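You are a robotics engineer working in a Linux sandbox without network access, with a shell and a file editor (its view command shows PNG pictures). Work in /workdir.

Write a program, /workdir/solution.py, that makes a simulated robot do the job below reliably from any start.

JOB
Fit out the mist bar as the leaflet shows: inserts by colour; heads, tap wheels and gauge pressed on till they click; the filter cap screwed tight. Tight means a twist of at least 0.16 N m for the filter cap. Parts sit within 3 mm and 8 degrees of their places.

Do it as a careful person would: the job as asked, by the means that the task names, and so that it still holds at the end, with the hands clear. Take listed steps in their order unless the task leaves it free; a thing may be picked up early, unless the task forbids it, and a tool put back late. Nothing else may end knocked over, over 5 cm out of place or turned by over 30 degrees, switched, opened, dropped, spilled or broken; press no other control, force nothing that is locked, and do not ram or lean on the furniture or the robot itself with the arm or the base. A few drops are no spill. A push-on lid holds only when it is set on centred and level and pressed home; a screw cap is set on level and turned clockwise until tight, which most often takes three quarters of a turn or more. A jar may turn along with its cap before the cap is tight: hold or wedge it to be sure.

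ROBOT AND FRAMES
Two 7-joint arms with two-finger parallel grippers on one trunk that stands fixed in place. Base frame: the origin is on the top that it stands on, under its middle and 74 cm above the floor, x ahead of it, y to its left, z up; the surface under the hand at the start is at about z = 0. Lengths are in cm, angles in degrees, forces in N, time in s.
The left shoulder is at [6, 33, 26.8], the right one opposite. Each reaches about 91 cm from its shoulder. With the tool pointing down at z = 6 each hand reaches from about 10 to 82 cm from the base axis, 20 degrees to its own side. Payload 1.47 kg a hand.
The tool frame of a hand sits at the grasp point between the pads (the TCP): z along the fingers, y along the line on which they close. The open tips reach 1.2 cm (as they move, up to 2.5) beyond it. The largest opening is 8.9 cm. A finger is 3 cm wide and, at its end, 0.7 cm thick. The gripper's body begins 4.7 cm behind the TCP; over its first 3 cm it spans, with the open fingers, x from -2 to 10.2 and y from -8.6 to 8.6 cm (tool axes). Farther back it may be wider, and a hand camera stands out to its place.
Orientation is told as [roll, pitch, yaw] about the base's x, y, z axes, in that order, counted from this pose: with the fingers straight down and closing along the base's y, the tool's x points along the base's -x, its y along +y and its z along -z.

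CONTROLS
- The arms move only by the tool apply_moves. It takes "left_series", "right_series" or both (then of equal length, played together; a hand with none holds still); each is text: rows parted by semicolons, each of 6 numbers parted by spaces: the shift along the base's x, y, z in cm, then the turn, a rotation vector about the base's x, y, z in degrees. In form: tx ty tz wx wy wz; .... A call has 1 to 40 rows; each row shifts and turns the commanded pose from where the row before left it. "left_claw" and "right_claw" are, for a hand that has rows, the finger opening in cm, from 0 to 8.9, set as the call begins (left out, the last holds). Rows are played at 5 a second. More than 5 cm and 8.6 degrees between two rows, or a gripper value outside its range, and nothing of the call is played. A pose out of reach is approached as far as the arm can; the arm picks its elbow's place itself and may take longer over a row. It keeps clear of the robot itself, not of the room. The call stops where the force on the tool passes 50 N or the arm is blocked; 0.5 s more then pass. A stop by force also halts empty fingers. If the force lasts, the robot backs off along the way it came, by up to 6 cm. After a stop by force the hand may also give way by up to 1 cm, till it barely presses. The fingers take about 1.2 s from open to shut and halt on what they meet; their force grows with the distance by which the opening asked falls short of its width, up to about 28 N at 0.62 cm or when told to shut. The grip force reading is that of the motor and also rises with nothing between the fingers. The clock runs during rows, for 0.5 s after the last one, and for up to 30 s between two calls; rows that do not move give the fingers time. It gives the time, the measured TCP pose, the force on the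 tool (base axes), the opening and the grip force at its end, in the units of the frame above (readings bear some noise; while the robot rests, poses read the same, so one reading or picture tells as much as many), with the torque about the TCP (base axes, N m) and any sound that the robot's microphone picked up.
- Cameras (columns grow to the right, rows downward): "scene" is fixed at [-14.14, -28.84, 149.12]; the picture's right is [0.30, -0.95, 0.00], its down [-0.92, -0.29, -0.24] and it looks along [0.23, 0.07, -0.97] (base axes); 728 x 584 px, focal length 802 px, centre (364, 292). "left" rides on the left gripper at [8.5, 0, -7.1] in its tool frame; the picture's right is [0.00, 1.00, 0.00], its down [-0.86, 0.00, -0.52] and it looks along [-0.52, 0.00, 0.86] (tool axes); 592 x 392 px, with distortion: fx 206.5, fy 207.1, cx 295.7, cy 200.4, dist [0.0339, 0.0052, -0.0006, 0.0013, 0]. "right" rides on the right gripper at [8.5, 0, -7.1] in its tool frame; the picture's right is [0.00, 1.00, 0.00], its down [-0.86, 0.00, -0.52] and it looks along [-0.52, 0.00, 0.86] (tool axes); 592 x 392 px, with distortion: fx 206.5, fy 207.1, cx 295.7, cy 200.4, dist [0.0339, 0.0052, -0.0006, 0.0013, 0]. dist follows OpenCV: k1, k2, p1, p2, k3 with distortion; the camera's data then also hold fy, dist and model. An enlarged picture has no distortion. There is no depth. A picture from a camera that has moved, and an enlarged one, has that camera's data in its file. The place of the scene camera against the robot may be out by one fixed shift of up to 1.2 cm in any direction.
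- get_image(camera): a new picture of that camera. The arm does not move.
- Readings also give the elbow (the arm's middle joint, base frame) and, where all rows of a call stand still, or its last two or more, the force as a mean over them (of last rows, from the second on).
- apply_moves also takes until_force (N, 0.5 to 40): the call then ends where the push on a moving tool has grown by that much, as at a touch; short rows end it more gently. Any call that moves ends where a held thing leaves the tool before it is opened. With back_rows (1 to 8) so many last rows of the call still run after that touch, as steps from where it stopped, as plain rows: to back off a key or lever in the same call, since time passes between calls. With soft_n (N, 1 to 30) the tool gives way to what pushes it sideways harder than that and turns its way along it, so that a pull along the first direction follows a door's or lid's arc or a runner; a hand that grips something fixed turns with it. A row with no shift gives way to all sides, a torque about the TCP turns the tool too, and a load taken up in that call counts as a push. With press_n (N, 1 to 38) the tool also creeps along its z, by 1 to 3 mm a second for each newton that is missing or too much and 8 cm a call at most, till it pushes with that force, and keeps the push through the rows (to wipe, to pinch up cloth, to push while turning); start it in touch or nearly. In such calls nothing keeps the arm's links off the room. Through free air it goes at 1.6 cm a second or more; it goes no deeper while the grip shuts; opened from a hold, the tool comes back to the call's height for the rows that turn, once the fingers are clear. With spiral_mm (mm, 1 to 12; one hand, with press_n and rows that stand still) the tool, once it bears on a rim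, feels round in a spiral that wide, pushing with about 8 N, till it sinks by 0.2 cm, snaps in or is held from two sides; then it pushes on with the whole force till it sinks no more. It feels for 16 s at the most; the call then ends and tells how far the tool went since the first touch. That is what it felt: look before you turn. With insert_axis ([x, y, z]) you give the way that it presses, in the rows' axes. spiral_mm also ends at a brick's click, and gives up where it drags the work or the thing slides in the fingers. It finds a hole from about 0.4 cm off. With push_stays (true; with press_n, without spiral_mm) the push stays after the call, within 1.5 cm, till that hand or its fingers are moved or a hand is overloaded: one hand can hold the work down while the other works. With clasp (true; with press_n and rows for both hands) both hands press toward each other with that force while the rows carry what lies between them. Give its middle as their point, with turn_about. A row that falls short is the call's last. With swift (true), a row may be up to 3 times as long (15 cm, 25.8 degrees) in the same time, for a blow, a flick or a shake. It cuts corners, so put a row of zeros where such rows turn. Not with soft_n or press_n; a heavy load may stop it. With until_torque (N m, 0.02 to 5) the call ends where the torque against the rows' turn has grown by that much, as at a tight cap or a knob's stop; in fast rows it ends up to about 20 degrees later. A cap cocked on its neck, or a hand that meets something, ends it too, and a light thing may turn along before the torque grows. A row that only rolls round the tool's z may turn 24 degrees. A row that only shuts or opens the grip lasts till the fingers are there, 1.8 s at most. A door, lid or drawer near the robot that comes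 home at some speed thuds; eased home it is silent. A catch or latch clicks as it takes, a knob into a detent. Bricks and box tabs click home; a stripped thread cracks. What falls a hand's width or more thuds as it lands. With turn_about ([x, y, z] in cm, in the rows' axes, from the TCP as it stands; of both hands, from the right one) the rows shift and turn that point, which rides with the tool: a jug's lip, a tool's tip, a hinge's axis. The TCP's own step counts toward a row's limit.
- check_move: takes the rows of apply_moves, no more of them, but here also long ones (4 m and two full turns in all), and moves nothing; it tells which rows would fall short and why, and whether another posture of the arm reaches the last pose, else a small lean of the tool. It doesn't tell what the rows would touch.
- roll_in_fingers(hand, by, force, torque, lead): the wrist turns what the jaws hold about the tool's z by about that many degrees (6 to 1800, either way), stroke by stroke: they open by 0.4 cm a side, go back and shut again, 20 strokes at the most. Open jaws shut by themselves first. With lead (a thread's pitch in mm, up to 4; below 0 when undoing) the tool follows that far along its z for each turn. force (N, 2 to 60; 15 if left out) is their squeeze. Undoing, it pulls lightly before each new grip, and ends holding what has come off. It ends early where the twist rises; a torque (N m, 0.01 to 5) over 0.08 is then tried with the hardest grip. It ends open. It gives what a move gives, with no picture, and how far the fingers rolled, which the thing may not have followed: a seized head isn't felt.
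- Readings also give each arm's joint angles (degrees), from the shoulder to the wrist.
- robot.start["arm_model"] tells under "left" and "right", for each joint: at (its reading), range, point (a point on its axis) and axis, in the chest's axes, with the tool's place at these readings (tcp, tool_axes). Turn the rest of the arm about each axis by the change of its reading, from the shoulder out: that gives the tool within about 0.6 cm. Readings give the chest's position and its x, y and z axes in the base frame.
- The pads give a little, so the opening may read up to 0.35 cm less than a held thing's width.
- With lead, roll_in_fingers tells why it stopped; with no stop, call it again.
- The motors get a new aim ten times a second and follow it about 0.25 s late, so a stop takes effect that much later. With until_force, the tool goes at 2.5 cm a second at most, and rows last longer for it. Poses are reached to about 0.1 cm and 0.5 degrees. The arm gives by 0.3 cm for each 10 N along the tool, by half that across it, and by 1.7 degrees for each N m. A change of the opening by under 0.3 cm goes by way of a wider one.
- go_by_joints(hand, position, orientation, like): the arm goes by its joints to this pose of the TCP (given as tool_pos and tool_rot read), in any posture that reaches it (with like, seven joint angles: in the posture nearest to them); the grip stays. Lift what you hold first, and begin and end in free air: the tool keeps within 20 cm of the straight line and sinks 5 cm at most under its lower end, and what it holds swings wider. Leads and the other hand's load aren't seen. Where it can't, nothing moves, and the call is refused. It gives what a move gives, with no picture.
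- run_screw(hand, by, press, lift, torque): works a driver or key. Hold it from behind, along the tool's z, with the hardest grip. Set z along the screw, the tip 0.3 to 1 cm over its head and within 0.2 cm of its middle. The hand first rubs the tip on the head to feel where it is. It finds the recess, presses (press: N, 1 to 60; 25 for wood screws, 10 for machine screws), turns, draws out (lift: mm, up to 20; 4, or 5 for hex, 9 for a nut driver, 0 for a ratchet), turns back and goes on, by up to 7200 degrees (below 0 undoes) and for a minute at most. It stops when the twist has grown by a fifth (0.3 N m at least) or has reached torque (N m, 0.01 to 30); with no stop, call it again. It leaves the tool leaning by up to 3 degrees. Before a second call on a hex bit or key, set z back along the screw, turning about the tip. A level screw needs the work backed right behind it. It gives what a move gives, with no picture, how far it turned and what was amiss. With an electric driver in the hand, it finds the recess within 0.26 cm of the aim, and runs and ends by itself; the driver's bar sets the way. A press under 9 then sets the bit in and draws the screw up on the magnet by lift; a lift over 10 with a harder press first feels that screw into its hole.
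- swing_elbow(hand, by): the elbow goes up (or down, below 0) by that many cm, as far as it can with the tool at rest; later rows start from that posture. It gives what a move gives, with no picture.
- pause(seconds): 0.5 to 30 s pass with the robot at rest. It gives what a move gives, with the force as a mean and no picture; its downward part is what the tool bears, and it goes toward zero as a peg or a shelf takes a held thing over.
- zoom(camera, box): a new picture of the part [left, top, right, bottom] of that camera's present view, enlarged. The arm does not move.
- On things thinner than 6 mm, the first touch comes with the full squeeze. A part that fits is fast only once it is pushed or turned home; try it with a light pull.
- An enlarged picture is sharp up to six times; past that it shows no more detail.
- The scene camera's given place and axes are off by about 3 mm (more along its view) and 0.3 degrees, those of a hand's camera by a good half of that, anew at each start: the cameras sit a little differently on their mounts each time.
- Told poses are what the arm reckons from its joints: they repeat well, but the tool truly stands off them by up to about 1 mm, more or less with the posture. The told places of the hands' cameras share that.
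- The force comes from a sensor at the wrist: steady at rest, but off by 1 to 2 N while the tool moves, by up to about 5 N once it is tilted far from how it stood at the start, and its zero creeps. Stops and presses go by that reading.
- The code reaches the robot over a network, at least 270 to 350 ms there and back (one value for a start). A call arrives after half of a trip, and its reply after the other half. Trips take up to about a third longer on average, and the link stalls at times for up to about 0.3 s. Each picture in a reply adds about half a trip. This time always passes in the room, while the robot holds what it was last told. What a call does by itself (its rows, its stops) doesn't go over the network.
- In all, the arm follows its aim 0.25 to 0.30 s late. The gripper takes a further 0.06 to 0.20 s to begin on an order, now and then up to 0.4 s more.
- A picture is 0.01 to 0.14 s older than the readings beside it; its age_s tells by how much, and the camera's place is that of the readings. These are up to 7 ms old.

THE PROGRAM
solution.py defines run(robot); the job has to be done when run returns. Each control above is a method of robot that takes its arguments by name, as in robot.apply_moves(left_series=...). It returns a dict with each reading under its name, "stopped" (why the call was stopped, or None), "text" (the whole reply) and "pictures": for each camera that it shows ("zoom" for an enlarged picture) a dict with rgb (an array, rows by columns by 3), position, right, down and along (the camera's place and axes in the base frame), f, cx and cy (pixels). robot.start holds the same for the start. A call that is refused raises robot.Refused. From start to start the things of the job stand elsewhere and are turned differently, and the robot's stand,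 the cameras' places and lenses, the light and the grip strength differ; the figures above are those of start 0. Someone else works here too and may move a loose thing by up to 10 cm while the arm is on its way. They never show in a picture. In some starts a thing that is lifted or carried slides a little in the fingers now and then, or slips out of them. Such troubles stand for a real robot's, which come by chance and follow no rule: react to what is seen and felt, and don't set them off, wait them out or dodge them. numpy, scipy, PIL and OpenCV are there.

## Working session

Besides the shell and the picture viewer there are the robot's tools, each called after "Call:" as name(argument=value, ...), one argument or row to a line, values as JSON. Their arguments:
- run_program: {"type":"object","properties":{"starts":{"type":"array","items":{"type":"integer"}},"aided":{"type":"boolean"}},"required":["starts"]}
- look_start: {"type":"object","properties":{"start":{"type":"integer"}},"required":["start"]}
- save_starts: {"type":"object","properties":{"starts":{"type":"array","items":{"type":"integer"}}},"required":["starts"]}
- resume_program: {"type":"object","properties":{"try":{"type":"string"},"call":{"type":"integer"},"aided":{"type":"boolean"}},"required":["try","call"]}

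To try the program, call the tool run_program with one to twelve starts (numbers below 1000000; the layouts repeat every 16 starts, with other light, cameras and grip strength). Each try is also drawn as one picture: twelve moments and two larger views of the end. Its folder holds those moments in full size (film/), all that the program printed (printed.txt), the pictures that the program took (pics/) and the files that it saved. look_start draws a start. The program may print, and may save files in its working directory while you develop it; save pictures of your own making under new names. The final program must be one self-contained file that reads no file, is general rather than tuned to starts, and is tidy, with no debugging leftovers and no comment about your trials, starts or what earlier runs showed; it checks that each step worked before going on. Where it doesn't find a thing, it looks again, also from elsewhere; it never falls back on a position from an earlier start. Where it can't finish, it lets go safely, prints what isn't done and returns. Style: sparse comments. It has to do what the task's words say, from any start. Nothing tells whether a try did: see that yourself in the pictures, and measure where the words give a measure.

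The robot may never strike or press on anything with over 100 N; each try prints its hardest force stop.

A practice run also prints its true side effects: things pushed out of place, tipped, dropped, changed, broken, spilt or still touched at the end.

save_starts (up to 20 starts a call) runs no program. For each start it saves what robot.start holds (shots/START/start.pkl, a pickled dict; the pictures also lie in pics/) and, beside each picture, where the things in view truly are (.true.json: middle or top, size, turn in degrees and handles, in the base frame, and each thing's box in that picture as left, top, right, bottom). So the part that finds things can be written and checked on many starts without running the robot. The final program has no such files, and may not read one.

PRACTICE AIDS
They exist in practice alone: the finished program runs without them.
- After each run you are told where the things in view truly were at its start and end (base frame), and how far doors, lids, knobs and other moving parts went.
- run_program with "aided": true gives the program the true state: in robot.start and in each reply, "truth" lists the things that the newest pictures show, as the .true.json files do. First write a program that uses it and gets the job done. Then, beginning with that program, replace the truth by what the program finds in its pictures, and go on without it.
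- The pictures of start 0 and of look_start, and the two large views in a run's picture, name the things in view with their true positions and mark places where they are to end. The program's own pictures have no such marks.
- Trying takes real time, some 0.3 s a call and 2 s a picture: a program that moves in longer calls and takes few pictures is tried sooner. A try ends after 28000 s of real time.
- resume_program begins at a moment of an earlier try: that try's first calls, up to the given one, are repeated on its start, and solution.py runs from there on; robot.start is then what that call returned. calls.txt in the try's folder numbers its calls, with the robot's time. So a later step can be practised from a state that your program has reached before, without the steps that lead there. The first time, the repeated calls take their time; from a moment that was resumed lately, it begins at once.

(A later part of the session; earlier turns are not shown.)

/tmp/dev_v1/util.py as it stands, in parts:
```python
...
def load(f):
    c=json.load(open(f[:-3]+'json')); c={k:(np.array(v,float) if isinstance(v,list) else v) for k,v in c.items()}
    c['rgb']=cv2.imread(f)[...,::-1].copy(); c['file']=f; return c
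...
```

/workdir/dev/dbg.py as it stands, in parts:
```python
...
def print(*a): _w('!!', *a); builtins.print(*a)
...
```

Call:
run_program(
  starts=[2,4,1,0,3,6],
)

```text
start 2: the program ran to its end; ended at 960 s after 432 calls; force stops 0; side effects: none; picture: runs/013_start2/film.png
truly, at the start (base frame, cm): mist bar middle [42.8, 8.2, 2.8], turned -91.0 degrees; blue flow insert middle [29.3, -18.8, 2.4], turned 160.0 degrees; blue flow insert middle [24.1, -30.5, 2.4], turned 66.0 degrees; red flow insert middle [33.1, -21.5, 2.4], turned -90.0 degrees; filter screen middle [17.6, 34.9, 2.1], turned -133.0 degrees; mist head middle [46.4, -20.5, 3.6], turned 152.0 degrees; tap wheel middle [22.4, 26.6, 0.9], turned 35.0 degrees; mist head middle [36.6, -28.7, 3.6], turned 32.0 degrees; tap wheel middle [37.1, 47.6, 1.8], turned -78.0 degrees; tap wheel middle [36.5, 40.1, 1.8], turned -158.0 degrees; mist head middle [21.6, 2.2, 2.7], turned -135.0 degrees; tap wheel middle [29.5, 57.7, 0.9], turned 163.0 degrees; mist head middle [33.1, -12.6, 3.6], turned 159.0 degrees; tap wheel middle [17.2, 46.3, 0.9], turned -117.0 degrees; filter cap middle [28.6, 14.7, 1.6], turned 55.0 degrees; pressure gauge middle [30.7, 6.6, 1.4], turned 30.0 degrees
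truly, at the end (base frame, cm): mist bar middle [42.7, 8.2, 2.8], turned -91.0 degrees; filter screen middle [42.3, 22.2, 5.1], turned -125.0 degrees; mist head middle [44.2, -1.4, 5.7], turned -178.0 degrees; tap wheel middle [39.7, -5.8, 3.9], turned 8.0 degrees; mist head middle [44.2, 7.4, 5.7], turned 76.0 degrees; tap wheel middle [39.8, 3.0, 3.9], turned -138.0 degrees; mist head middle [44.3, 11.8, 5.8], turned -66.0 degrees; tap wheel middle [39.8, -1.4, 3.9], turned 141.0 degrees; mist head middle [44.2, 3.0, 5.7], turned -105.0 degrees; tap wheel middle [39.9, 11.8, 3.9], turned 88.0 degrees; mist head middle [44.1, -5.8, 5.7], turned 159.0 degrees; tap wheel middle [39.8, 7.4, 3.9], turned 149.0 degrees; filter cap middle [42.3, 22.2, 6.2], turned 90.0 degrees; pressure gauge middle [42.2, 16.8, 4.4], turned 59.0 degrees; yellow painting shirt middle [38.9, -43.0, 3.3], its own corners (two of the hem, then the upper outer ends) [[30.5, -43.9, 0.2], [37.5, -42.6, 0.1], [43.4, -52.7, 0.1], [32.9, -35.6, 0.1]], the middle of its top edge [47.6, -45.6, 0.2], 21% lying open; filter and tap board middle [36.5, 41.5, 0.5], turned -90.0 degrees
a wheel part is not where it should be
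the wheel part does not go on
the red part has turned in the fingers
the red part has turned in the fingers
the red part has turned in the fingers
a screen part is not where it should be

start 4: the program ran to its end; ended at 876 s after 365 calls; force stops 0; side effects: none; picture: runs/013_start4/film.png
truly, at the start (base frame, cm): mist bar middle [41.2, 19.7, 2.8], turned -86.0 degrees; red flow insert middle [11.9, -2.4, 1.5], turned 125.0 degrees; blue flow insert middle [28.4, -6.4, 2.4], turned 74.0 degrees; yellow flow insert middle [24.2, -2.7, 2.4], turned 61.0 degrees; blue flow insert middle [24.7, -25.7, 1.5], turned 102.0 degrees; red flow insert middle [35.6, -14.1, 2.4], turned -41.0 degrees; filter screen middle [28.9, 31.8, 2.1], turned -60.0 degrees; mist head middle [20.3, 10.2, 2.7], turned -102.0 degrees; tap wheel middle [24.5, 63.7, 1.2], turned 0.0 degrees; mist head middle [41.7, -7.2, 3.6], turned 5.0 degrees; tap wheel middle [54.6, 42.6, 0.9], turned 145.0 degrees; mist head middle [48.9, -20.6, 3.6], turned 7.0 degrees; tap wheel middle [49.8, 57.1, 1.8], turned 152.0 degrees; mist head middle [52.8, -11.9, 1.4], turned 89.0 degrees; tap wheel middle [8.0, 59.5, 0.9], turned 123.0 degrees; mist head middle [32.1, -19.7, 3.6], turned 102.0 degrees
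truly, at the end (base frame, cm): mist bar middle [41.2, 19.7, 2.8], turned -86.0 degrees; filter screen middle [39.6, 33.6, 5.1], turned -52.0 degrees; mist head middle [43.4, 10.2, 5.7], turned -81.0 degrees; tap wheel middle [38.0, 23.1, 3.9], turned -170.0 degrees; mist head middle [43.7, 5.9, 5.7], turned 10.0 degrees; tap wheel middle [39.3, 5.5, 3.9], turned 167.0 degrees; mist head middle [43.0, 14.7, 5.7], turned 42.0 degrees; tap wheel middle [39.0, 9.9, 3.9], turned 81.0 degrees; mist head middle [42.4, 23.4, 5.7], turned 107.0 degrees; tap wheel middle [38.6, 14.3, 3.9], turned 9.0 degrees; mist head middle [42.7, 19.0, 5.7], turned 137.0 degrees; tap wheel middle [38.3, 18.7, 3.9], turned -43.0 degrees; filter cap middle [39.6, 33.6, 6.2], turned -121.0 degrees; pressure gauge middle [39.9, 28.2, 4.4], turned 96.0 degrees; filter and tap board middle [36.5, 51.5, 0.5], turned -90.0 degrees; yellow painting shirt middle [38.9, -33.0, 3.3], its own corners (two of the hem, then the upper outer ends) [[30.5, -34.0, 0.2], [37.5, -32.6, 0.1], [43.4, -42.8, 0.1], [32.9, -25.6, 0.1]], the middle of its top edge [47.6, -35.6, 0.2], 21% lying open
a wheel part is not where it should be
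the right arm fell short of its pose

start 1: the program ran to its end; ended at 1147 s after 507 calls; force stops 0; side effects: none; picture: runs/013_start1/film.png
truly, at the start (base frame, cm): mist bar middle [38.9, 19.1, 2.8], turned -87.0 degrees; red flow insert middle [24.1, -9.5, 2.4], turned 88.0 degrees; blue flow insert middle [33.3, -5.3, 2.4], turned -91.0 degrees; yellow flow insert middle [23.7, 0.8, 0.6], turned -166.0 degrees; blue flow insert middle [18.3, -26.7, 1.5], turned -173.0 degrees; red flow insert middle [32.7, -16.8, 2.4], turned -129.0 degrees; filter screen middle [28.8, 36.5, 2.1], turned -132.0 degrees; mist head middle [48.1, -21.5, 3.6], turned -82.0 degrees; tap wheel middle [27.6, 26.1, 0.9], turned -19.0 degrees; mist head middle [39.9, -18.3, 3.6], turned 103.0 degrees; tap wheel middle [49.1, 43.4, 1.8], turned -8.0 degrees; mist head middle [19.1, 11.7, 2.7], turned 59.0 degrees; tap wheel middle [27.2, 19.3, 0.9], turned 18.0 degrees; mist head middle [11.6, -8.5, 2.7], turned -105.0 degrees; tap wheel middle [18.7, 49.3, 0.9], turned -20.0 degrees; mist head middle [25.8, 5.4, 2.7], turned 115.0 degrees
truly, at the end (base frame, cm): mist bar middle [38.9, 19.1, 2.8], turned -87.0 degrees; blue flow insert middle [41.4, -6.5, 2.4], turned 112.0 degrees; filter screen middle [37.6, 33.1, 5.1], turned -148.0 degrees; mist head middle [40.2, 22.9, 5.8], turned -35.0 degrees; tap wheel middle [36.5, 9.4, 3.9], turned -45.0 degrees; mist head middle [40.6, 14.0, 5.7], turned 136.0 degrees; tap wheel middle [36.0, 18.2, 3.9], turned -19.0 degrees; mist head middle [40.9, 9.6, 5.7], turned 78.0 degrees; tap wheel middle [36.7, 5.0, 3.9], turned 6.0 degrees; mist head middle [40.4, 18.4, 5.7], turned -133.0 degrees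; tap wheel middle [35.8, 22.6, 3.9], turned -95.0 degrees; mist head middle [41.1, 5.1, 5.8], turned 135.0 degrees; tap wheel middle [36.2, 13.8, 3.9], turned 173.0 degrees; filter cap middle [37.6, 33.1, 6.2], turned -174.0 degrees; pressure gauge middle [37.8, 27.7, 4.4], turned 153.0 degrees; filter and tap board middle [36.3, 53.3, 0.5], turned -90.0 degrees
the right arm fell short of its pose
the right arm fell short of its pose
the right arm fell short of its pose
the right arm fell short of its pose
the right arm fell short of its pose
the right arm fell short of its pose
the right arm fell short of its pose
the right arm fell short of its pose
the right arm fell short of its pose
the right arm fell short of its pose
the right arm fell short of its pose
Not done: Slot(kind='blue', x=0, y=4.4, mouth=4.5, seat=3.0)
the screen part does not go on

start 0: the program ran to its end; ended at 881 s after 411 calls; force stops 0; side effects: none; picture: runs/013_start0/film.png
truly, at the start (base frame, cm): mist bar middle [38.8, -9.2, 2.8], turned -97.0 degrees; red flow insert middle [14.0, -45.0, 1.5], turned 55.0 degrees; blue flow insert middle [35.6, -37.2, 2.4], turned -95.0 degrees; blue flow insert middle [15.2, -49.8, 1.5], turned 44.0 degrees; red flow insert middle [35.9, -46.0, 2.4], turned -55.0 degrees; filter screen middle [12.5, 25.8, 2.1], turned 40.0 degrees; mist head middle [56.4, -50.1, 1.4], turned -140.0 degrees; tap wheel middle [31.2, 34.8, 0.9], turned -14.0 degrees; mist head middle [46.5, -33.0, 3.6], turned -150.0 degrees; tap wheel middle [36.4, 22.0, 1.8], turned 41.0 degrees; mist head middle [30.2, -45.6, 3.6], turned -17.0 degrees; tap wheel middle [24.7, -9.2, 0.9], turned -120.0 degrees; mist head middle [19.4, -15.6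, 2.7], turned 15.0 degrees; tap wheel middle [45.1, 20.1, 1.8], turned -22.0 degrees; mist head middle [19.6, -39.6, 1.4], turned 88.0 degrees; tap wheel middle [11.8, 2.9, 0.9], turned -175.0 degrees
truly, at the end (base frame, cm): mist bar middle [38.8, -9.2, 2.8], turned -97.0 degrees; blue flow insert middle [39.1, -19.0, 4.5], turned -57.0 degrees; filter screen middle [39.9, 4.7, 5.1], turned 73.0 degrees; mist head middle [40.7, -5.8, 5.7], turned -79.0 degrees; tap wheel middle [36.3, -5.3, 3.9], turned -66.0 degrees; mist head middle [38.6, -23.3, 5.7], turned -128.0 degrees; tap wheel middle [35.8, -9.7, 3.9], turned 6.0 degrees; mist head middle [39.6, -14.6, 5.7], turned 36.0 degrees; tap wheel middle [34.2, -22.8, 3.9], turned -156.0 degrees; mist head middle [39.1, -18.9, 5.7], turned -7.0 degrees; tap wheel middle [35.3, -14.0, 3.9], turned -58.0 degrees; mist head middle [40.2, -10.2, 5.7], turned 115.0 degrees; tap wheel middle [34.7, -18.4, 3.9], turned -152.0 degrees; filter cap middle [39.9, 4.7, 6.2], turned -151.0 degrees; pressure gauge middle [39.2, -0.6, 4.4], turned 36.0 degrees; yellow painting shirt middle [38.9, -63.0, 3.3], its own corners (two of the hem, then the upper outer ends) [[30.5, -64.0, 0.2], [37.5, -62.6, 0.1], [43.4, -72.8, 0.1], [32.9, -55.6, 0.1]], the middle of its top edge [47.6, -65.6, 0.2], 21% lying open
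a yellow part is not where it should be
the cap part does not rest as it seemed to

start 3: the program ran to its end; ended at 990 s after 440 calls; force stops 0; side effects: none; picture: runs/013_start3/film.png
truly, at the start (base frame, cm): mist bar middle [40.0, 5.0, 2.8], turned -90.0 degrees; red flow insert middle [26.7, -29.6, 2.4], turned -132.0 degrees; blue flow insert middle [32.9, -15.1, 1.5], turned 28.0 degrees; yellow flow insert middle [13.0, -18.7, 1.5], turned 72.0 degrees; blue flow insert middle [17.7, -33.0, 1.5], turned -150.0 degrees; red flow insert middle [37.0, -30.6, 2.4], turned -171.0 degrees; filter screen middle [48.9, 23.3, 2.1], turned -3.0 degrees; mist head middle [27.9, -39.2, 1.4], turned 1.0 degrees; tap wheel middle [30.4, 13.9, 0.9], turned 22.0 degrees; mist head middle [21.1, 10.7, 2.7], turned -173.0 degrees; tap wheel middle [49.2, 42.5, 1.8], turned -75.0 degrees; mist head middle [24.3, 4.5, 2.7], turned -101.0 degrees; tap wheel middle [32.9, 40.8, 1.8], turned -100.0 degrees; mist head middle [27.9, -18.5, 3.6], turned 66.0 degrees; tap wheel middle [56.7, 26.2, 0.9], turned 46.0 degrees; mist head middle [29.6, -2.8, 2.7], turned 154.0 degrees
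truly, at the end (base frame, cm): mist bar middle [40.0, 5.0, 2.8], turned -90.0 degrees; filter screen middle [39.4, 19.1, 5.1], turned -17.0 degrees; mist head middle [41.5, 8.7, 5.8], turned 161.0 degrees; tap wheel middle [37.1, -9.0, 3.9], turned 21.0 degrees; mist head middle [41.5, -0.2, 5.8], turned -159.0 degrees; tap wheel middle [37.1, 8.6, 3.9], turned -120.0 degrees; mist head middle [41.5, -4.6, 5.7], turned -84.0 degrees; tap wheel middle [37.1, 4.2, 3.9], turned -161.0 degrees; mist head middle [41.5, 4.2, 5.7], turned 79.0 degrees; tap wheel middle [37.1, -4.6, 3.9], turned -160.0 degrees; mist head middle [41.5, -9.0, 5.7], turned 139.0 degrees; tap wheel middle [37.1, -0.2, 3.9], turned -116.0 degrees; filter cap middle [39.4, 19.0, 6.2], turned -80.0 degrees; pressure gauge middle [39.4, 13.6, 4.4], turned 169.0 degrees; yellow painting shirt middle [38.9, -48.0, 3.2], its own corners (two of the hem, then the upper outer ends) [[30.5, -48.9, 0.2], [37.5, -47.6, 0.1], [43.4, -57.7, 0.1], [32.9, -40.6, 0.1]], the middle of its top edge [47.7, -50.6, 0.2], 21% lying open; filter and tap board middle [36.5, 36.5, 0.5], turned -90.0 degrees
the wheel part does not go on
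a wheel part is not where it should be
a yellow part is not where it should be

start 6: the program ran to its end; ended at 1245 s after 556 calls; force stops 0; side effects: none; picture: runs/013_start6/film.png
truly, at the start (base frame, cm): mist bar middle [40.0, -10.0, 2.8], turned -90.0 degrees; red flow insert middle [23.8, -39.8, 2.4], turned -157.0 degrees; blue flow insert middle [23.4, -13.5, 1.5], turned 102.0 degrees; yellow flow insert middle [24.8, -25.8, 1.5], turned 127.0 degrees; blue flow insert middle [26.5, -43.2, 2.4], turned -74.0 degrees; red flow insert middle [34.5, -38.7, 2.4], turned -104.0 degrees; filter screen middle [48.5, -7.4, 2.1], turned -64.0 degrees; mist head middle [19.9, -27.3, 2.7], turned 132.0 degrees; tap wheel middle [46.8, 31.9, 1.3], turned -63.0 degrees; mist head middle [23.5, -17.4, 2.7], turned 175.0 degrees; tap wheel middle [38.5, 38.0, 0.9], turned -109.0 degrees; mist head middle [29.8, -17.0, 2.7], turned 133.0 degrees; tap wheel middle [29.8, -2.4, 0.9], turned -10.0 degrees; mist head middle [34.5, -34.0, 3.6], turned -93.0 degrees; tap wheel middle [27.8, 13.7, 1.8], turned -174.0 degrees; mist head middle [41.8, -47.2, 3.6], turned 149.0 degrees
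truly, at the end (base frame, cm): mist bar middle [40.0, -10.0, 2.8], turned -90.0 degrees; blue flow insert middle [41.5, -19.6, 4.5], turned 86.0 degrees; yellow flow insert middle [41.5, -15.2, 4.5], turned 172.0 degrees; red flow insert middle [45.4, -30.6, 0.6], turned -75.0 degrees; filter screen middle [39.4, 4.1, 5.1], turned -124.0 degrees; mist head middle [41.5, -10.8, 5.7], turned 126.0 degrees; tap wheel middle [37.1, -10.8, 3.9], turned -64.0 degrees; mist head middle [41.5, -15.2, 5.7], turned 161.0 degrees; tap wheel middle [37.1, -6.4, 3.9], turned -167.0 degrees; mist head middle [41.5, -19.6, 5.7], turned 88.0 degrees; tap wheel middle [37.1, -24.0, 3.9], turned -55.0 degrees; mist head middle [41.5, -24.0, 5.7], turned -78.0 degrees; tap wheel middle [37.1, -19.6, 3.9], turned 170.0 degrees; mist head middle [41.5, -6.3, 5.7], turned -152.0 degrees; tap wheel middle [37.1, -15.2, 3.9], turned 140.0 degrees; filter cap middle [39.4, 4.0, 6.2], turned -29.0 degrees
a wheel part is not where it should be
the wheel part does not go on
a red part is not where it should be
a red part is not where it should be
the fingers met something on the way down
a red part is not where it should be
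a red part is not where it should be
a red part is not where it should be
a red part is not where it should be
a red part is not where it should be
a red part is not where it should be
the fingers met something on the way down
the fingers met something on the way down
the fingers met something on the way down
a red part is not where it should be
Not done: Slot(kind='red', x=0, y=8.8, mouth=4.5, seat=3.0)
```

```bash
cd /workdir/runs && grep -n '!!' 013_start1/log.txt | head -20; n=$(grep -n '!!' 013_start1/log.txt | head -1 | cut -d: -f1); sed -n "$((n-25)),$((n+25))p" 013_start1/log.txt | cut -c1-260
```

```text
304:!! the right arm fell short of its pose
324:!! the right arm fell short of its pose
344:!! the right arm fell short of its pose
364:!! the right arm fell short of its pose
384:!! the right arm fell short of its pose
404:!! the right arm fell short of its pose
424:!! the right arm fell short of its pose
444:!! the right arm fell short of its pose
464:!! the right arm fell short of its pose
484:!! the right arm fell short of its pose
504:!! the right arm fell short of its pose
505:!! Not done: Slot(kind='blue', x=0, y=4.4, mouth=4.5, seat=3.0)
729:!! the screen part does not go on
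resting <blue [18.40 -26.80 1.37] l1.2 h-121 s1.00>  -> <blue [18.45 -26.69 1.50] l0.0 h-171 s1.00>
  #181 363.9 R [18.61 -26.60 3.77 240.15 -14.90] F[0.0, 0.4, 0.5] g2.79 j[84, -66, -71, 177, -64] {'until_force': 4} 
  #182 366.0 R [18.61 -26.59 3.77 240.15 -14.90] F[0.0, 0.4, 0.5] g1.19 j[84, -66, -71, 177, -64] {'right_claw': 0.0} 
pick  <blue [18.44 -26.75 1.50] l0.0 h-111 s1.00> <blue y4.4> [] -> <right [18.54 -26.53 3.73 240.00 -15.00] gap2.8 fin-15 room1.37 held[0.40 0.00 2.20]>
  #183 check True
resting_place  R -15 <blue y4.4> -> [19.04 -19.83 3.77 255.07 -15.00]
  #184 371.2 R [19.02 -19.86 5.86 255.13 -14.70] F[-0.2, 0.6, 0.4] g1.16 j[108, -55, -67, 169, -55]  
  #185 pic
in_fingers <blue [18.98 -20.02 3.59] l0.3 h-123 s0.00>  [[0.25 0.97 -0.06] [0.93 -0.26 -0.25] [-0.25 0.00 -0.97]] -> <blue [19.14 -20.14 3.58] l0.3 h-124 s0.76>
measure_held <blue [0.34 0.18 2.26] l165.0 h-180 s0.76> tilt -15.0
  #186 375.6 R [18.89 -19.60 3.75 255.05 -15.20] F[-0.2, 0.2, 1.0] g1.16 j[112, -50, -73, 169, -58] {'until_force': 2.5} ['stopped in row 15 (right hand): the force on the tool changed by as much as was asked; the commanded pose now ']
  #187 377.9 R [18.88 -19.60 3.75 255.05 -15.20] F[-0.1, 0.3, 0.6] g2.55 j[112, -50, -73, 169, -58] {'right_claw': 2.5599999999999996} 
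  #188 381.4 R [30.00 -54.07 31.94 224.90 -0.10] F[0.0, 0.4, 0.5] g2.55 j[64, -84, -42, 123, -54]  
  #189 384.4 R [18.63 -21.38 17.15 255.23 -15.00] F[0.0, 0.6, 0.3] g2.55 j[98, -64, -39, 161, -33]  
  #190 pic
resting <blue [18.93 -20.06 1.20] l1.0 h-107 s1.00>  -> <blue [18.96 -19.94 1.50] l0.0 h-115 s1.00>
examine  R <blue [19.00 -19.91 1.48] l0.3 h119 s1.00> 255.00 False -> [<blue [18.96 -19.94 1.50] l0.0 h-115 s1.00> []]
  #191 check True
  #192 387.6 R [18.98 -19.92 7.01 254.80 -0.10] F[-0.2, 0.2, 0.1] g2.79 j[83, -70, -59, 179, -58] {'right_claw': 2.8000018204504626} 
  #193 pic
resting <blue [18.94 -20.00 1.38] l0.9 h-106 s1.00>  -> <blue [18.95 -19.94 1.50] l0.0 h-100 s1.00>
  #194 391.1 R [18.94 -19.96 4.52 254.80 -0.10] F[0.0, 0.3, 0.2] g2.75 j[84, -63, -66, 180, -66] {'until_force': 4} 
  #195 393.2 R [18.94 -19.96 4.52 255.30 -0.10] F[0.0, 0.4, 0.5] g1.16 j[84, -63, -66, 180, -66] {'right_claw': 0.0} 
pick  <blue [18.96 -19.94 1.50] l0.0 h-115 s1.00> <blue y4.4> [] -> <right [18.95 -19.94 4.47 255.00 0.00] gap2.8 fin0 room1.17 held[0.00 0.00 2.97]>
  #196 396.6 R [38.30 12.43 13.48 270.40 0.20] F[-0.1, 0.3, 0.1] g1.16 j[175, -65, -93, 99, -66]  ['right hand out of reach, approached as far as the arm can: row 10 (row 10: joint 1 at its end (1 is at the sho']
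!! the right arm fell short of its pose
resting_place  R 0.00 <blue y4.4> -> [38.49 -6.53 4.52 249.22 0.00]
  #197 399.4 R [38.39 -6.53 6.62 249.30 0.10] F[0.0, 0.3, 0.5] g1.16 j[137, -66, -90, 133, -72]  
  #198 pic
in_fingers <blue [38.40 -6.50 3.60] l0.1 h-66 s0.00>  [[0.35 0.94 -0.00] [0.94 -0.35 0.00] [0.00 -0.00 -1.00]] -> <blue [38.53 -6.58 3.58] l0.1 h-67 s0.78>
measure_held <blue [-0.00 0.15 3.03] l180.0 h-56 s0.78> tilt 0.0
  #199 402.8 R [38.22 -6.44 5.43 248.80 0.10] F[-0.3, 0.5, 0.8] g1.16 j[138, -67, -92, 133, -74] {'until_force': 2.5} ['stopped in row 10 (right hand): the force on the tool changed by as much as was asked; the commanded pose now ']
  #200 405.3 R [38.23 -6.45 5.42 248.80 0.10] F[-0.2, 0.2, 0.4] g2.58 j[138, -67, -92, 133, -74] {'right_claw': 2.5599999999999996} 
  #201 408.8 R [30.07 -53.99 32.04 225.20 -0.10] F[-0.1, 0.3, 0.0] g2.58 j[61, -81, -43, 124, -52]  
  #202 412.5 R [36.94 -11.79 17.06 254.90 -0.20] F[-0.2, 0.5, 0.3] g2.58 j[120, -61, -70, 136, -56]  
  #203 pic
resting <blue [38.31 -6.58 1.61] l1.0 h-114 s0.90>  -> <blue [38.31 -6.60 1.50] l0.0 h-110 s0.89>
examine  R <blue [38.36 -6.49 2.39] l0.1 h-67 s1.00> 255.00 False -> [<blue [38.31 -6.60 1.50] l0.0 h-110 s0.89> []]
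  #204 416.1 R [38.35 -6.60 7.06 254.90 0.20] F[-0.1, 0.7, 0.2] g2.79 j[137, -60, -92, 134, -68] {'right_claw': 2.8000087105018663} 
  #205 pic
resting <blue [38.35 -6.50 2.32] l0.4 h-118 s0.95>  -> <blue [38.38 -6.45 2.40] l0.0 h-179 s1.00>
  #206 419.3 R [38.36 -6.48 5.34 254.90 0.20] F[-0.2, 0.4, 0.6] g2.79 j[138, -61, -94, 134, -71] {'until_force': 4} 
  #207 421.4 R [38.36 -6.47 5.35 254.90 -0.20] F[-0.2, 0.4, 0.3] g1.19 j[139, -61, -94, 133, -71] {'right_claw': 0.0} 
pick  <blue [38.31 -6.60 1.50] l0.0 h-110 s0.89> <blue y4.4> [] -> <right [38.38 -6.45 5.37 255.00 0.00] gap2.8 fin0 room4.99 held[0.00 0.00 2.97]>
  #208 423.7 R [40.93 12.01 13.54 268.80 0.20] F[0.0, 0.1, 0.3] g1.19 j[175, -66, -93, 96, -67]  ['right hand out of reach, approached as far as the arm can: row 7 (row 7: joint 1 at its end (1 is at the shoul']
!! the right arm fell short of its pose
resting_place  R -0.00 <blue y4.4> -> [41.49 -6.53 4.45 246.77 -0.00]
  #209 426.1 R [41.49 -6.61 6.57 246.80 -0.10] F[0.0, 0.4, 0.4] g1.19 j[139, -68, -92, 128, -73]  
  #210 pic
in_fingers <blue [41.49 -6.58 3.62] l0.2 h3 s0.00>  [[0.39 0.92 -0.00] [0.92 -0.39 -0.00] [-0.00 -0.00 -1.00]] -> <blue [41.62 -6.64 3.57] l0.2 h7 s0.77>
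measure_held <blue [0.03 0.14 3.00] l180.0 h-59 s0.77> tilt 0.0
```

```bash
cd /workdir/runs && cat ../dev/ent.py; grep -n '!!' 013_start6/log.txt | head -20
```

```text
import re,sys,numpy as np
for run in sys.argv[1:]:
    L=open(f'/workdir/runs/{run}/log.txt').read().split('\n'); cur=[]; out=[]
    for i,l in enumerate(L):
        if l.startswith('fit_bar') and i+3<len(L) and L[i+1].startswith('measure_held') and 'until_force' in L[i+3]:
            h=re.search(r'<(\w+) \[(.*?)\].* s([\d.]+)> tilt (.*)',L[i+1]); held=np.array(h[2].split(),float)
            def rd(l):
                m=re.search(r'([LR]) \[(.*?)\] F\[(.*?)\]',l); p=np.array(m[2].split(),float); F=np.array(m[3].split(','),float); a=np.radians(p[3])
                return m[1],p,np.array([-np.cos(a)*F[0]-np.sin(a)*F[1],-np.sin(a)*F[0]+np.cos(a)*F[1],F[2]])
            s,p,F=rd(L[i+3]); H={'wheel':.86,'head':2.7,'gauge':1.35,'screen':2.1,'cap':1.6}.get(h[1],1.5)
            t=f"{h[4]}/{p[2]-held[2]-H:.2f}"
            if 'until_force' in L[i+4] or 'press_n' in L[i+4]:
                s,p,F=rd(L[i+4]); out.append(f"{s} {h[1]} x{held[0]:.2f} y{held[1]:.2f} "+' '.join(cur+[t])+f" seat {p[2]-held[2]-H:.2f} F{F.round(0)}"); cur=[]
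            else: cur.append(t)
    print(run); print('\n'.join(out))
47:!! a wheel part is not where it should be
149:!! the wheel part does not go on
283:!! a red part is not where it should be
406:!! a red part is not where it should be
428:!! the fingers met something on the way down
445:!! a red part is not where it should be
465:!! a red part is not where it should be
485:!! a red part is not where it should be
505:!! a red part is not where it should be
525:!! a red part is not where it should be
546:!! a red part is not where it should be
564:!! the fingers met something on the way down
579:!! the fingers met something on the way down
595:!! the fingers met something on the way down
612:!! a red part is not where it should be
616:!! Not done: Slot(kind='red', x=0, y=8.8, mouth=4.5, seat=3.0)
```

```bash
cd /workdir/runs && grep -E '^  #[0-9]+ [0-9.]+ R' 013_start1/log.txt | head -110 | awk '{print}' | sed -E 's/ F\[[^]]*\]//; s/\{.*//; s/\[.stopped.*//' | cut -c1-140
```

```text
  #2 2.6 R [46.27 2.05 36.01 360.00 0.00] g8.87 j[33, 12, 10, 80, -2]  
  #3 6.2 R [29.96 -54.05 32.04 224.90 0.20] g8.87 j[-14, -34, -20, 130, -11]  
  #13 22.3 R [35.12 -66.10 37.94 269.90 6.80] g8.87 j[-3, -3, -46, 93, 2]  
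  #15 24.6 R [34.95 -49.06 38.00 270.11 6.70] g8.87 j[2, -28, -25, 115, -5]  
  #17 27.0 R [35.03 -32.04 37.93 270.16 7.20] g8.87 j[7, -36, -7, 124, 3]  
  #19 29.2 R [35.00 -15.19 37.94 269.95 7.00] g8.87 j[14, -29, 9, 119, 11]  
  #21 32.7 R [39.75 12.70 14.41 272.68 -25.10] g8.87 j[42, 45, 28, 69, -30]  
  #23 35.7 R [34.22 13.71 19.73 182.80 0.20] g8.87 j[39, 17, 22, 102, -7]  
  #25 38.6 R [39.42 15.55 14.43 92.70 -24.80] g8.87 j[38, 18, 14, 116, 24]  
  #27 44.1 R [30.09 -53.99 32.00 225.00 0.00] g8.87 j[-9, -35, -24, 130, -13]  
  #112 218.6 R [24.27 -15.05 17.08 270.00 -0.30] g8.87 j[30, -43, 15, 161, 11]  
  #114 222.3 R [24.26 -9.59 6.95 269.70 0.20] g2.75 j[30, -17, 24, 163, 13] 
  #116 225.5 R [24.29 -9.51 5.41 270.20 0.20] g2.75 j[30, -13, 25, 164, 12] 
  #117 227.6 R [24.29 -9.52 5.42 270.20 0.20] g1.19 j[30, -13, 25, 164, 12] 
  #118 230.5 R [40.95 5.36 10.95 272.90 -0.20] g1.19 j[26, 19, 23, 115, -10]  
  #120 232.8 R [41.10 5.12 9.64 272.90 0.20] g1.19 j[26, 20, 22, 116, -10]  
  #121 234.9 R [41.14 5.14 8.23 272.90 0.20] g1.19 j[26, 22, 22, 116, -11] 
  #122 237.0 R [41.15 5.19 7.53 272.90 -0.30] g1.19 j[27, 23, 22, 116, -12] 
  #123 239.3 R [41.15 5.20 7.53 272.90 -0.30] g2.07 j[27, 23, 22, 116, -12] 
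  #124 240.5 R [41.14 5.20 10.71 272.90 0.10] g2.07 j[26, 19, 23, 115, -10]  
  #125 242.4 R [41.15 5.21 10.71 272.90 0.10] g0.00 j[26, 19, 23, 115, -10] 
  #126 245.6 R [41.16 5.21 8.45 272.90 0.10] g0.00 j[26, 22, 22, 116, -11] 
  #127 248.9 R [33.33 -10.85 16.71 270.00 -0.10] g0.00 j[19, -20, 20, 146, 8]  
  #129 252.8 R [33.37 -5.50 6.98 270.10 -0.10] g2.79 j[19, 1, 26, 145, -1] 
  #131 256.3 R [33.44 -5.35 5.39 270.10 -0.10] g2.79 j[19, 5, 26, 145, -4] 
  #132 258.5 R [33.44 -5.32 5.32 270.00 -0.10] g1.19 j[19, 5, 26, 145, -4] 
  #133 261.1 R [40.78 9.71 10.91 272.80 0.20] g1.19 j[27, 25, 27, 107, -14]  
  #135 263.4 R [40.87 9.51 9.51 272.80 0.20] g1.19 j[27, 26, 26, 108, -15]  
  #136 265.5 R [40.88 9.59 8.08 272.80 -0.20] g1.19 j[28, 28, 26, 107, -16] 
  #137 267.4 R [40.88 9.61 7.40 273.30 -0.30] g1.19 j[28, 29, 25, 108, -17] 
  #138 270.4 R [40.78 9.61 7.39 273.30 -0.30] g2.07 j[28, 29, 25, 108, -17] 
  #139 271.7 R [40.80 9.57 10.73 273.30 0.00] g2.07 j[27, 25, 27, 107, -14]  
  #140 273.6 R [40.79 9.58 10.70 273.30 0.00] g0.00 j[27, 26, 27, 107, -14] 
  #141 276.8 R [40.81 9.61 8.44 273.30 0.00] g0.00 j[27, 28, 26, 108, -16] 
  #142 281.4 R [30.02 -54.03 32.02 225.00 0.10] g0.00 j[-24, -32, -13, 130, -7]  
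  #151 300.0 R [23.97 -0.72 5.17 283.46 59.70] g2.79 j[36, 7, 0, 158, 104] 
  #153 303.9 R [24.16 -0.87 2.70 283.40 60.20] g2.79 j[36, 14, -1, 156, 106] 
  #154 306.0 R [24.18 -0.86 2.71 284.00 60.20] g1.19 j[35, 14, -1, 156, 105] 
  #156 310.5 R [24.44 -4.80 5.18 353.95 -29.90] g1.19 j[-2, -14, 71, 160, -46]  
  #158 313.9 R [24.43 -4.66 4.10 353.95 -29.90] g1.19 j[-13, -11, 81, 159, -52] 
  #159 316.2 R [24.37 -4.75 4.10 353.95 -29.90] g2.58 j[-13, -11, 81, 159, -52] 
  #160 320.6 R [30.04 -53.96 31.95 224.70 -0.30] g2.58 j[-23, -32, -14, 130, -8]  
  #161 324.4 R [26.67 -10.44 17.13 270.20 0.00] g2.58 j[16, -34, 30, 153, 19]  
  #163 328.9 R [26.58 -5.28 7.96 270.10 0.20] g2.75 j[12, -11, 43, 153, 13] 
  #165 332.7 R [26.60 -5.09 5.36 270.10 0.20] g2.75 j[10, -4, 45, 154, 6] 
  #166 335.0 R [26.60 -5.09 5.37 270.10 0.20] g1.19 j[10, -4, 45, 154, 6] 
  #167 338.0 R [40.59 14.08 10.93 272.60 -0.30] g1.19 j[23, 35, 38, 97, -25]  
  #169 340.3 R [40.67 13.86 9.52 273.30 0.00] g1.19 j[22, 36, 37, 98, -26]  
  #170 342.4 R [40.72 13.86 8.05 272.80 0.10] g1.19 j[23, 37, 36, 98, -26] 
  #171 344.3 R [40.73 13.87 7.44 272.80 0.10] g1.19 j[23, 38, 36, 98, -27] 
  #172 346.3 R [40.73 13.87 7.44 272.80 0.10] g2.07 j[23, 38, 36, 98, -27] 
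  #173 347.6 R [40.77 13.87 10.69 272.80 0.10] g2.07 j[22, 35, 38, 97, -25]  
  #174 349.5 R [40.76 13.88 10.66 272.80 0.10] g0.00 j[22, 35, 38, 97, -25] 
  #175 352.6 R [40.74 13.93 8.43 272.80 0.10] g0.00 j[23, 37, 36, 98, -26] 
  #176 356.0 R [17.76 -28.19 17.13 240.23 -15.00] g0.00 j[12, -69, 20, 170, 9]  
  #179 360.3 R [18.49 -26.59 7.00 239.60 -15.40] g2.79 j[84, -72, -61, 175, -55] 
  #181 363.9 R [18.61 -26.60 3.77 240.15 -14.90] g2.79 j[84, -66, -71, 177, -64] 
  #182 366.0 R [18.61 -26.59 3.77 240.15 -14.90] g1.19 j[84, -66, -71, 177, -64] 
  #184 371.2 R [19.02 -19.86 5.86 255.13 -14.70] g1.16 j[108, -55, -67, 169, -55]  
  #186 375.6 R [18.89 -19.60 3.75 255.05 -15.20] g1.16 j[112, -50, -73, 169, -58] 
  #187 377.9 R [18.88 -19.60 3.75 255.05 -15.20] g2.55 j[112, -50, -73, 169, -58] 
  #188 381.4 R [30.00 -54.07 31.94 224.90 -0.10] g2.55 j[64, -84, -42, 123, -54]  
  #189 384.4 R [18.63 -21.38 17.15 255.23 -15.00] g2.55 j[98, -64, -39, 161, -33]  
  #192 387.6 R [18.98 -19.92 7.01 254.80 -0.10] g2.79 j[83, -70, -59, 179, -58] 
  #194 391.1 R [18.94 -19.96 4.52 254.80 -0.10] g2.75 j[84, -63, -66, 180, -66] 
  #195 393.2 R [18.94 -19.96 4.52 255.30 -0.10] g1.16 j[84, -63, -66, 180, -66] 
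  #196 396.6 R [38.30 12.43 13.48 270.40 0.20] g1.16 j[175, -65, -93, 99, -66]  ['right hand out of reach, approached as far as the arm can:
  #197 399.4 R [38.39 -6.53 6.62 249.30 0.10] g1.16 j[137, -66, -90, 133, -72]  
  #199 402.8 R [38.22 -6.44 5.43 248.80 0.10] g1.16 j[138, -67, -92, 133, -74] 
  #200 405.3 R [38.23 -6.45 5.42 248.80 0.10] g2.58 j[138, -67, -92, 133, -74] 
  #201 408.8 R [30.07 -53.99 32.04 225.20 -0.10] g2.58 j[61, -81, -43, 124, -52]  
  #202 412.5 R [36.94 -11.79 17.06 254.90 -0.20] g2.58 j[120, -61, -70, 136, -56]  
  #204 416.1 R [38.35 -6.60 7.06 254.90 0.20] g2.79 j[137, -60, -92, 134, -68] 
  #206 419.3 R [38.36 -6.48 5.34 254.90 0.20] g2.79 j[138, -61, -94, 134, -71] 
  #207 421.4 R [38.36 -6.47 5.35 254.90 -0.20] g1.19 j[139, -61, -94, 133, -71] 
  #208 423.7 R [40.93 12.01 13.54 268.80 0.20] g1.19 j[175, -66, -93, 96, -67]  ['right hand out of reach, approached as far as the arm can:
  #209 426.1 R [41.49 -6.61 6.57 246.80 -0.10] g1.19 j[139, -68, -92, 128, -73]  
  #211 429.5 R [41.38 -6.49 5.36 246.80 0.00] g1.19 j[140, -68, -94, 128, -74] 
  #212 431.8 R [41.39 -6.50 5.35 246.80 0.00] g2.58 j[140, -68, -94, 128, -74] 
  #213 435.5 R [30.00 -54.04 32.02 224.90 0.00] g2.58 j[61, -81, -44, 124, -52]  
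  #214 439.2 R [40.16 -11.87 17.02 254.90 -0.20] g2.58 j[123, -62, -74, 131, -58]  
  #216 442.7 R [41.50 -6.72 7.04 254.90 0.20] g2.75 j[138, -63, -93, 128, -69] 
  #218 446.0 R [41.62 -6.46 5.37 255.00 0.30] g2.75 j[140, -64, -95, 128, -72] 
  #219 448.1 R [41.62 -6.46 5.38 255.00 -0.20] g1.19 j[140, -64, -95, 128, -72] 
  #220 450.6 R [41.92 11.82 13.46 268.50 0.20] g1.19 j[175, -68, -93, 94, -68]  ['right hand out of reach, approached as far as the arm can:
  #221 453.4 R [41.47 -6.40 6.62 246.90 0.00] g1.19 j[139, -70, -91, 127, -74]  
  #223 456.9 R [41.43 -6.41 5.33 246.90 0.10] g1.19 j[140, -70, -93, 128, -76] 
  #224 459.2 R [41.44 -6.42 5.32 246.90 0.10] g2.55 j[140, -70, -93, 128, -76] 
  #225 462.8 R [29.92 -53.94 32.04 224.50 -0.20] g2.55 j[62, -82, -43, 124, -52]  
  #226 466.4 R [40.18 -11.79 17.04 255.30 -0.10] g2.55 j[124, -64, -73, 131, -60]  
  #228 470.0 R [41.50 -6.74 7.04 254.90 0.30] g2.75 j[138, -64, -92, 128, -71] 
  #230 473.3 R [41.52 -6.49 5.37 254.90 -0.10] g2.75 j[140, -66, -94, 128, -73] 
  #231 475.4 R [41.52 -6.50 5.37 254.90 -0.10] g1.19 j[140, -66, -94, 128, -73] 
  #232 477.9 R [41.99 11.80 13.58 268.20 0.00] g1.19 j[175, -72, -89, 94, -72]  ['right hand out of reach, approached as far as the arm can:
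  #233 480.3 R [41.43 -6.59 6.46 246.90 -0.10] g1.19 j[139, -75, -89, 128, -77]  
  #235 483.7 R [41.34 -6.52 5.38 246.90 -0.10] g1.19 j[139, -75, -91, 128, -78] 
  #236 486.0 R [41.34 -6.52 5.38 246.90 -0.10] g2.58 j[139, -75, -91, 128, -78] 
  #237 489.6 R [29.98 -53.96 32.08 224.70 0.40] g2.58 j[65, -85, -42, 123, -54]  
  #238 493.1 R [40.13 -11.95 17.05 255.10 -0.30] g2.58 j[126, -68, -72, 131, -62]  
  #240 496.6 R [41.39 -6.58 7.03 255.10 0.20] g2.79 j[138, -70, -90, 128, -74] 
  #242 499.9 R [41.54 -6.57 5.36 255.10 0.20] g2.79 j[139, -71, -92, 128, -76] 
  #243 501.9 R [41.53 -6.57 5.36 255.10 -0.30] g1.19 j[140, -71, -92, 128, -76] 
  #244 504.4 R [41.82 11.90 13.54 268.40 0.20] g1.19 j[175, -70, -91, 94, -70]  ['right hand out of reach, approached as far as the arm can:
  #245 506.8 R [41.50 -6.57 6.57 246.70 -0.10] g1.19 j[139, -72, -90, 128, -76]  
  #247 510.2 R [41.40 -6.58 5.36 246.50 -0.10] g1.19 j[139, -72, -92, 128, -77] 
  #248 512.5 R [41.40 -6.58 5.36 246.50 -0.10] g2.55 j[139, -72, -92, 128, -77] 
  #249 516.0 R [29.99 -53.91 32.02 225.30 0.20] g2.55 j[63, -83, -42, 123, -53]  
  #250 519.6 R [40.13 -11.99 17.01 254.90 -0.20] g2.55 j[125, -66, -73, 131, -61]  
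  #252 523.8 R [41.50 -6.77 7.06 254.90 0.20] g2.75 j[138, -68, -91, 128, -73] 
  #254 527.1 R [41.63 -6.60 5.34 254.90 0.10] g2.75 j[139, -69, -93, 128, -75] 
```

```bash
cd /workdir/dev && python3 -c "
import pickle,numpy as np
import glob
s=pickle.load(open(glob.glob('/workdir/shots/1/start.pkl')[0],'rb'))
for n in ('left','right'):
    m=s['arm_model'][n]
    print(n)
    for k,v in m.items(): print(' ',k,v)
    print(s[n+'_joint angles'], s[n+'_elbow'], s[n+'_tool_pos'])
print(s['chest position'])
"; grep -c . /workdir/runs/013_start1/calls.txt; grep -n go_by /workdir/runs/013_start*/log.txt | cut -c1-330
```

```text
left
  at [-50.97, -25.54, 17.11, 122.2, 7.37, 82.46, 143.62]
  range [[-175.0, 175.0], [-116.0, 118.0], [-175.0, 175.0], [-3.0, 181.0], [-175.0, 175.0], [-95.0, 178.0], [-175.0, 175.0]]
  point [[6.0, 33.0, 0.0], [6.0, 33.0, 0.0], [-1.95, 23.19, 26.44], [2.1, 25.73, 28.6], [30.82, 45.7, 31.7], [30.82, 45.7, 31.7], [36.93, 50.2, 21.99]]
  axis [[0.0, 0.0, -1.0], [-0.7768, 0.6297, 0.0], [0.2715, 0.3349, -0.9023], [-0.5753, 0.8081, 0.1268], [-0.7976, -0.5886, 0.1322], [-0.5938, 0.8046, -0.0004], [0.0006, 0.0009, 1.0]]
  slides [False, False, False, False, False, False, False]
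  tcp [36.92, 50.19, 7.01]
  tool_axes [[-1.0, -0.0008, 0.0006], [-0.0008, 1.0, -0.0009], [-0.0006, -0.0009, -1.0]]
[-51.0, -25.5, 17.1, 122.2, 7.4, 82.5, 143.6] [2.1, 25.7, 55.39] [36.9, 50.2, 33.81]
right
  at [33.06, 11.04, 8.89, 95.38, -1.77, 73.7, -137.7]
  range [[-175.0, 175.0], [-116.0, 118.0], [-175.0, 175.0], [-3.0, 181.0], [-175.0, 175.0], [-95.0, 178.0], [-175.0, 175.0]]
  point [[6.0, -33.0, 0.0], [6.0, -33.0, 0.0], [10.7, -29.94, 28.76], [14.53, -26.48, 27.77], [40.62, -3.08, 25.6], [40.62, -3.08, 25.6], [46.24, 2.04, 15.91]]
  axis [[0.0, 0.0, 1.0], [-0.5455, 0.8381, 0.0], [0.1604, 0.1044, 0.9815], [-0.6661, 0.7453, 0.0296], [0.7102, 0.6458, -0.2803], [-0.6728, 0.7398, -0.0001], [0.0003, 0.0001, -1.0]]
  slides [False, False, False, False, False, False, False]
  tcp [46.24, 2.04, 0.93]
  tool_axes [[-1.0, 0.0003, -0.0003], [0.0003, 1.0, 0.0001], [0.0003, 0.0001, -1.0]]
[33.1, 11.0, 8.9, 95.4, -1.8, 73.7, -137.7] [14.5, -26.49, 54.6] [46.23, 2.03, 27.7]
[0.02, -0.01, 26.81]
507
```

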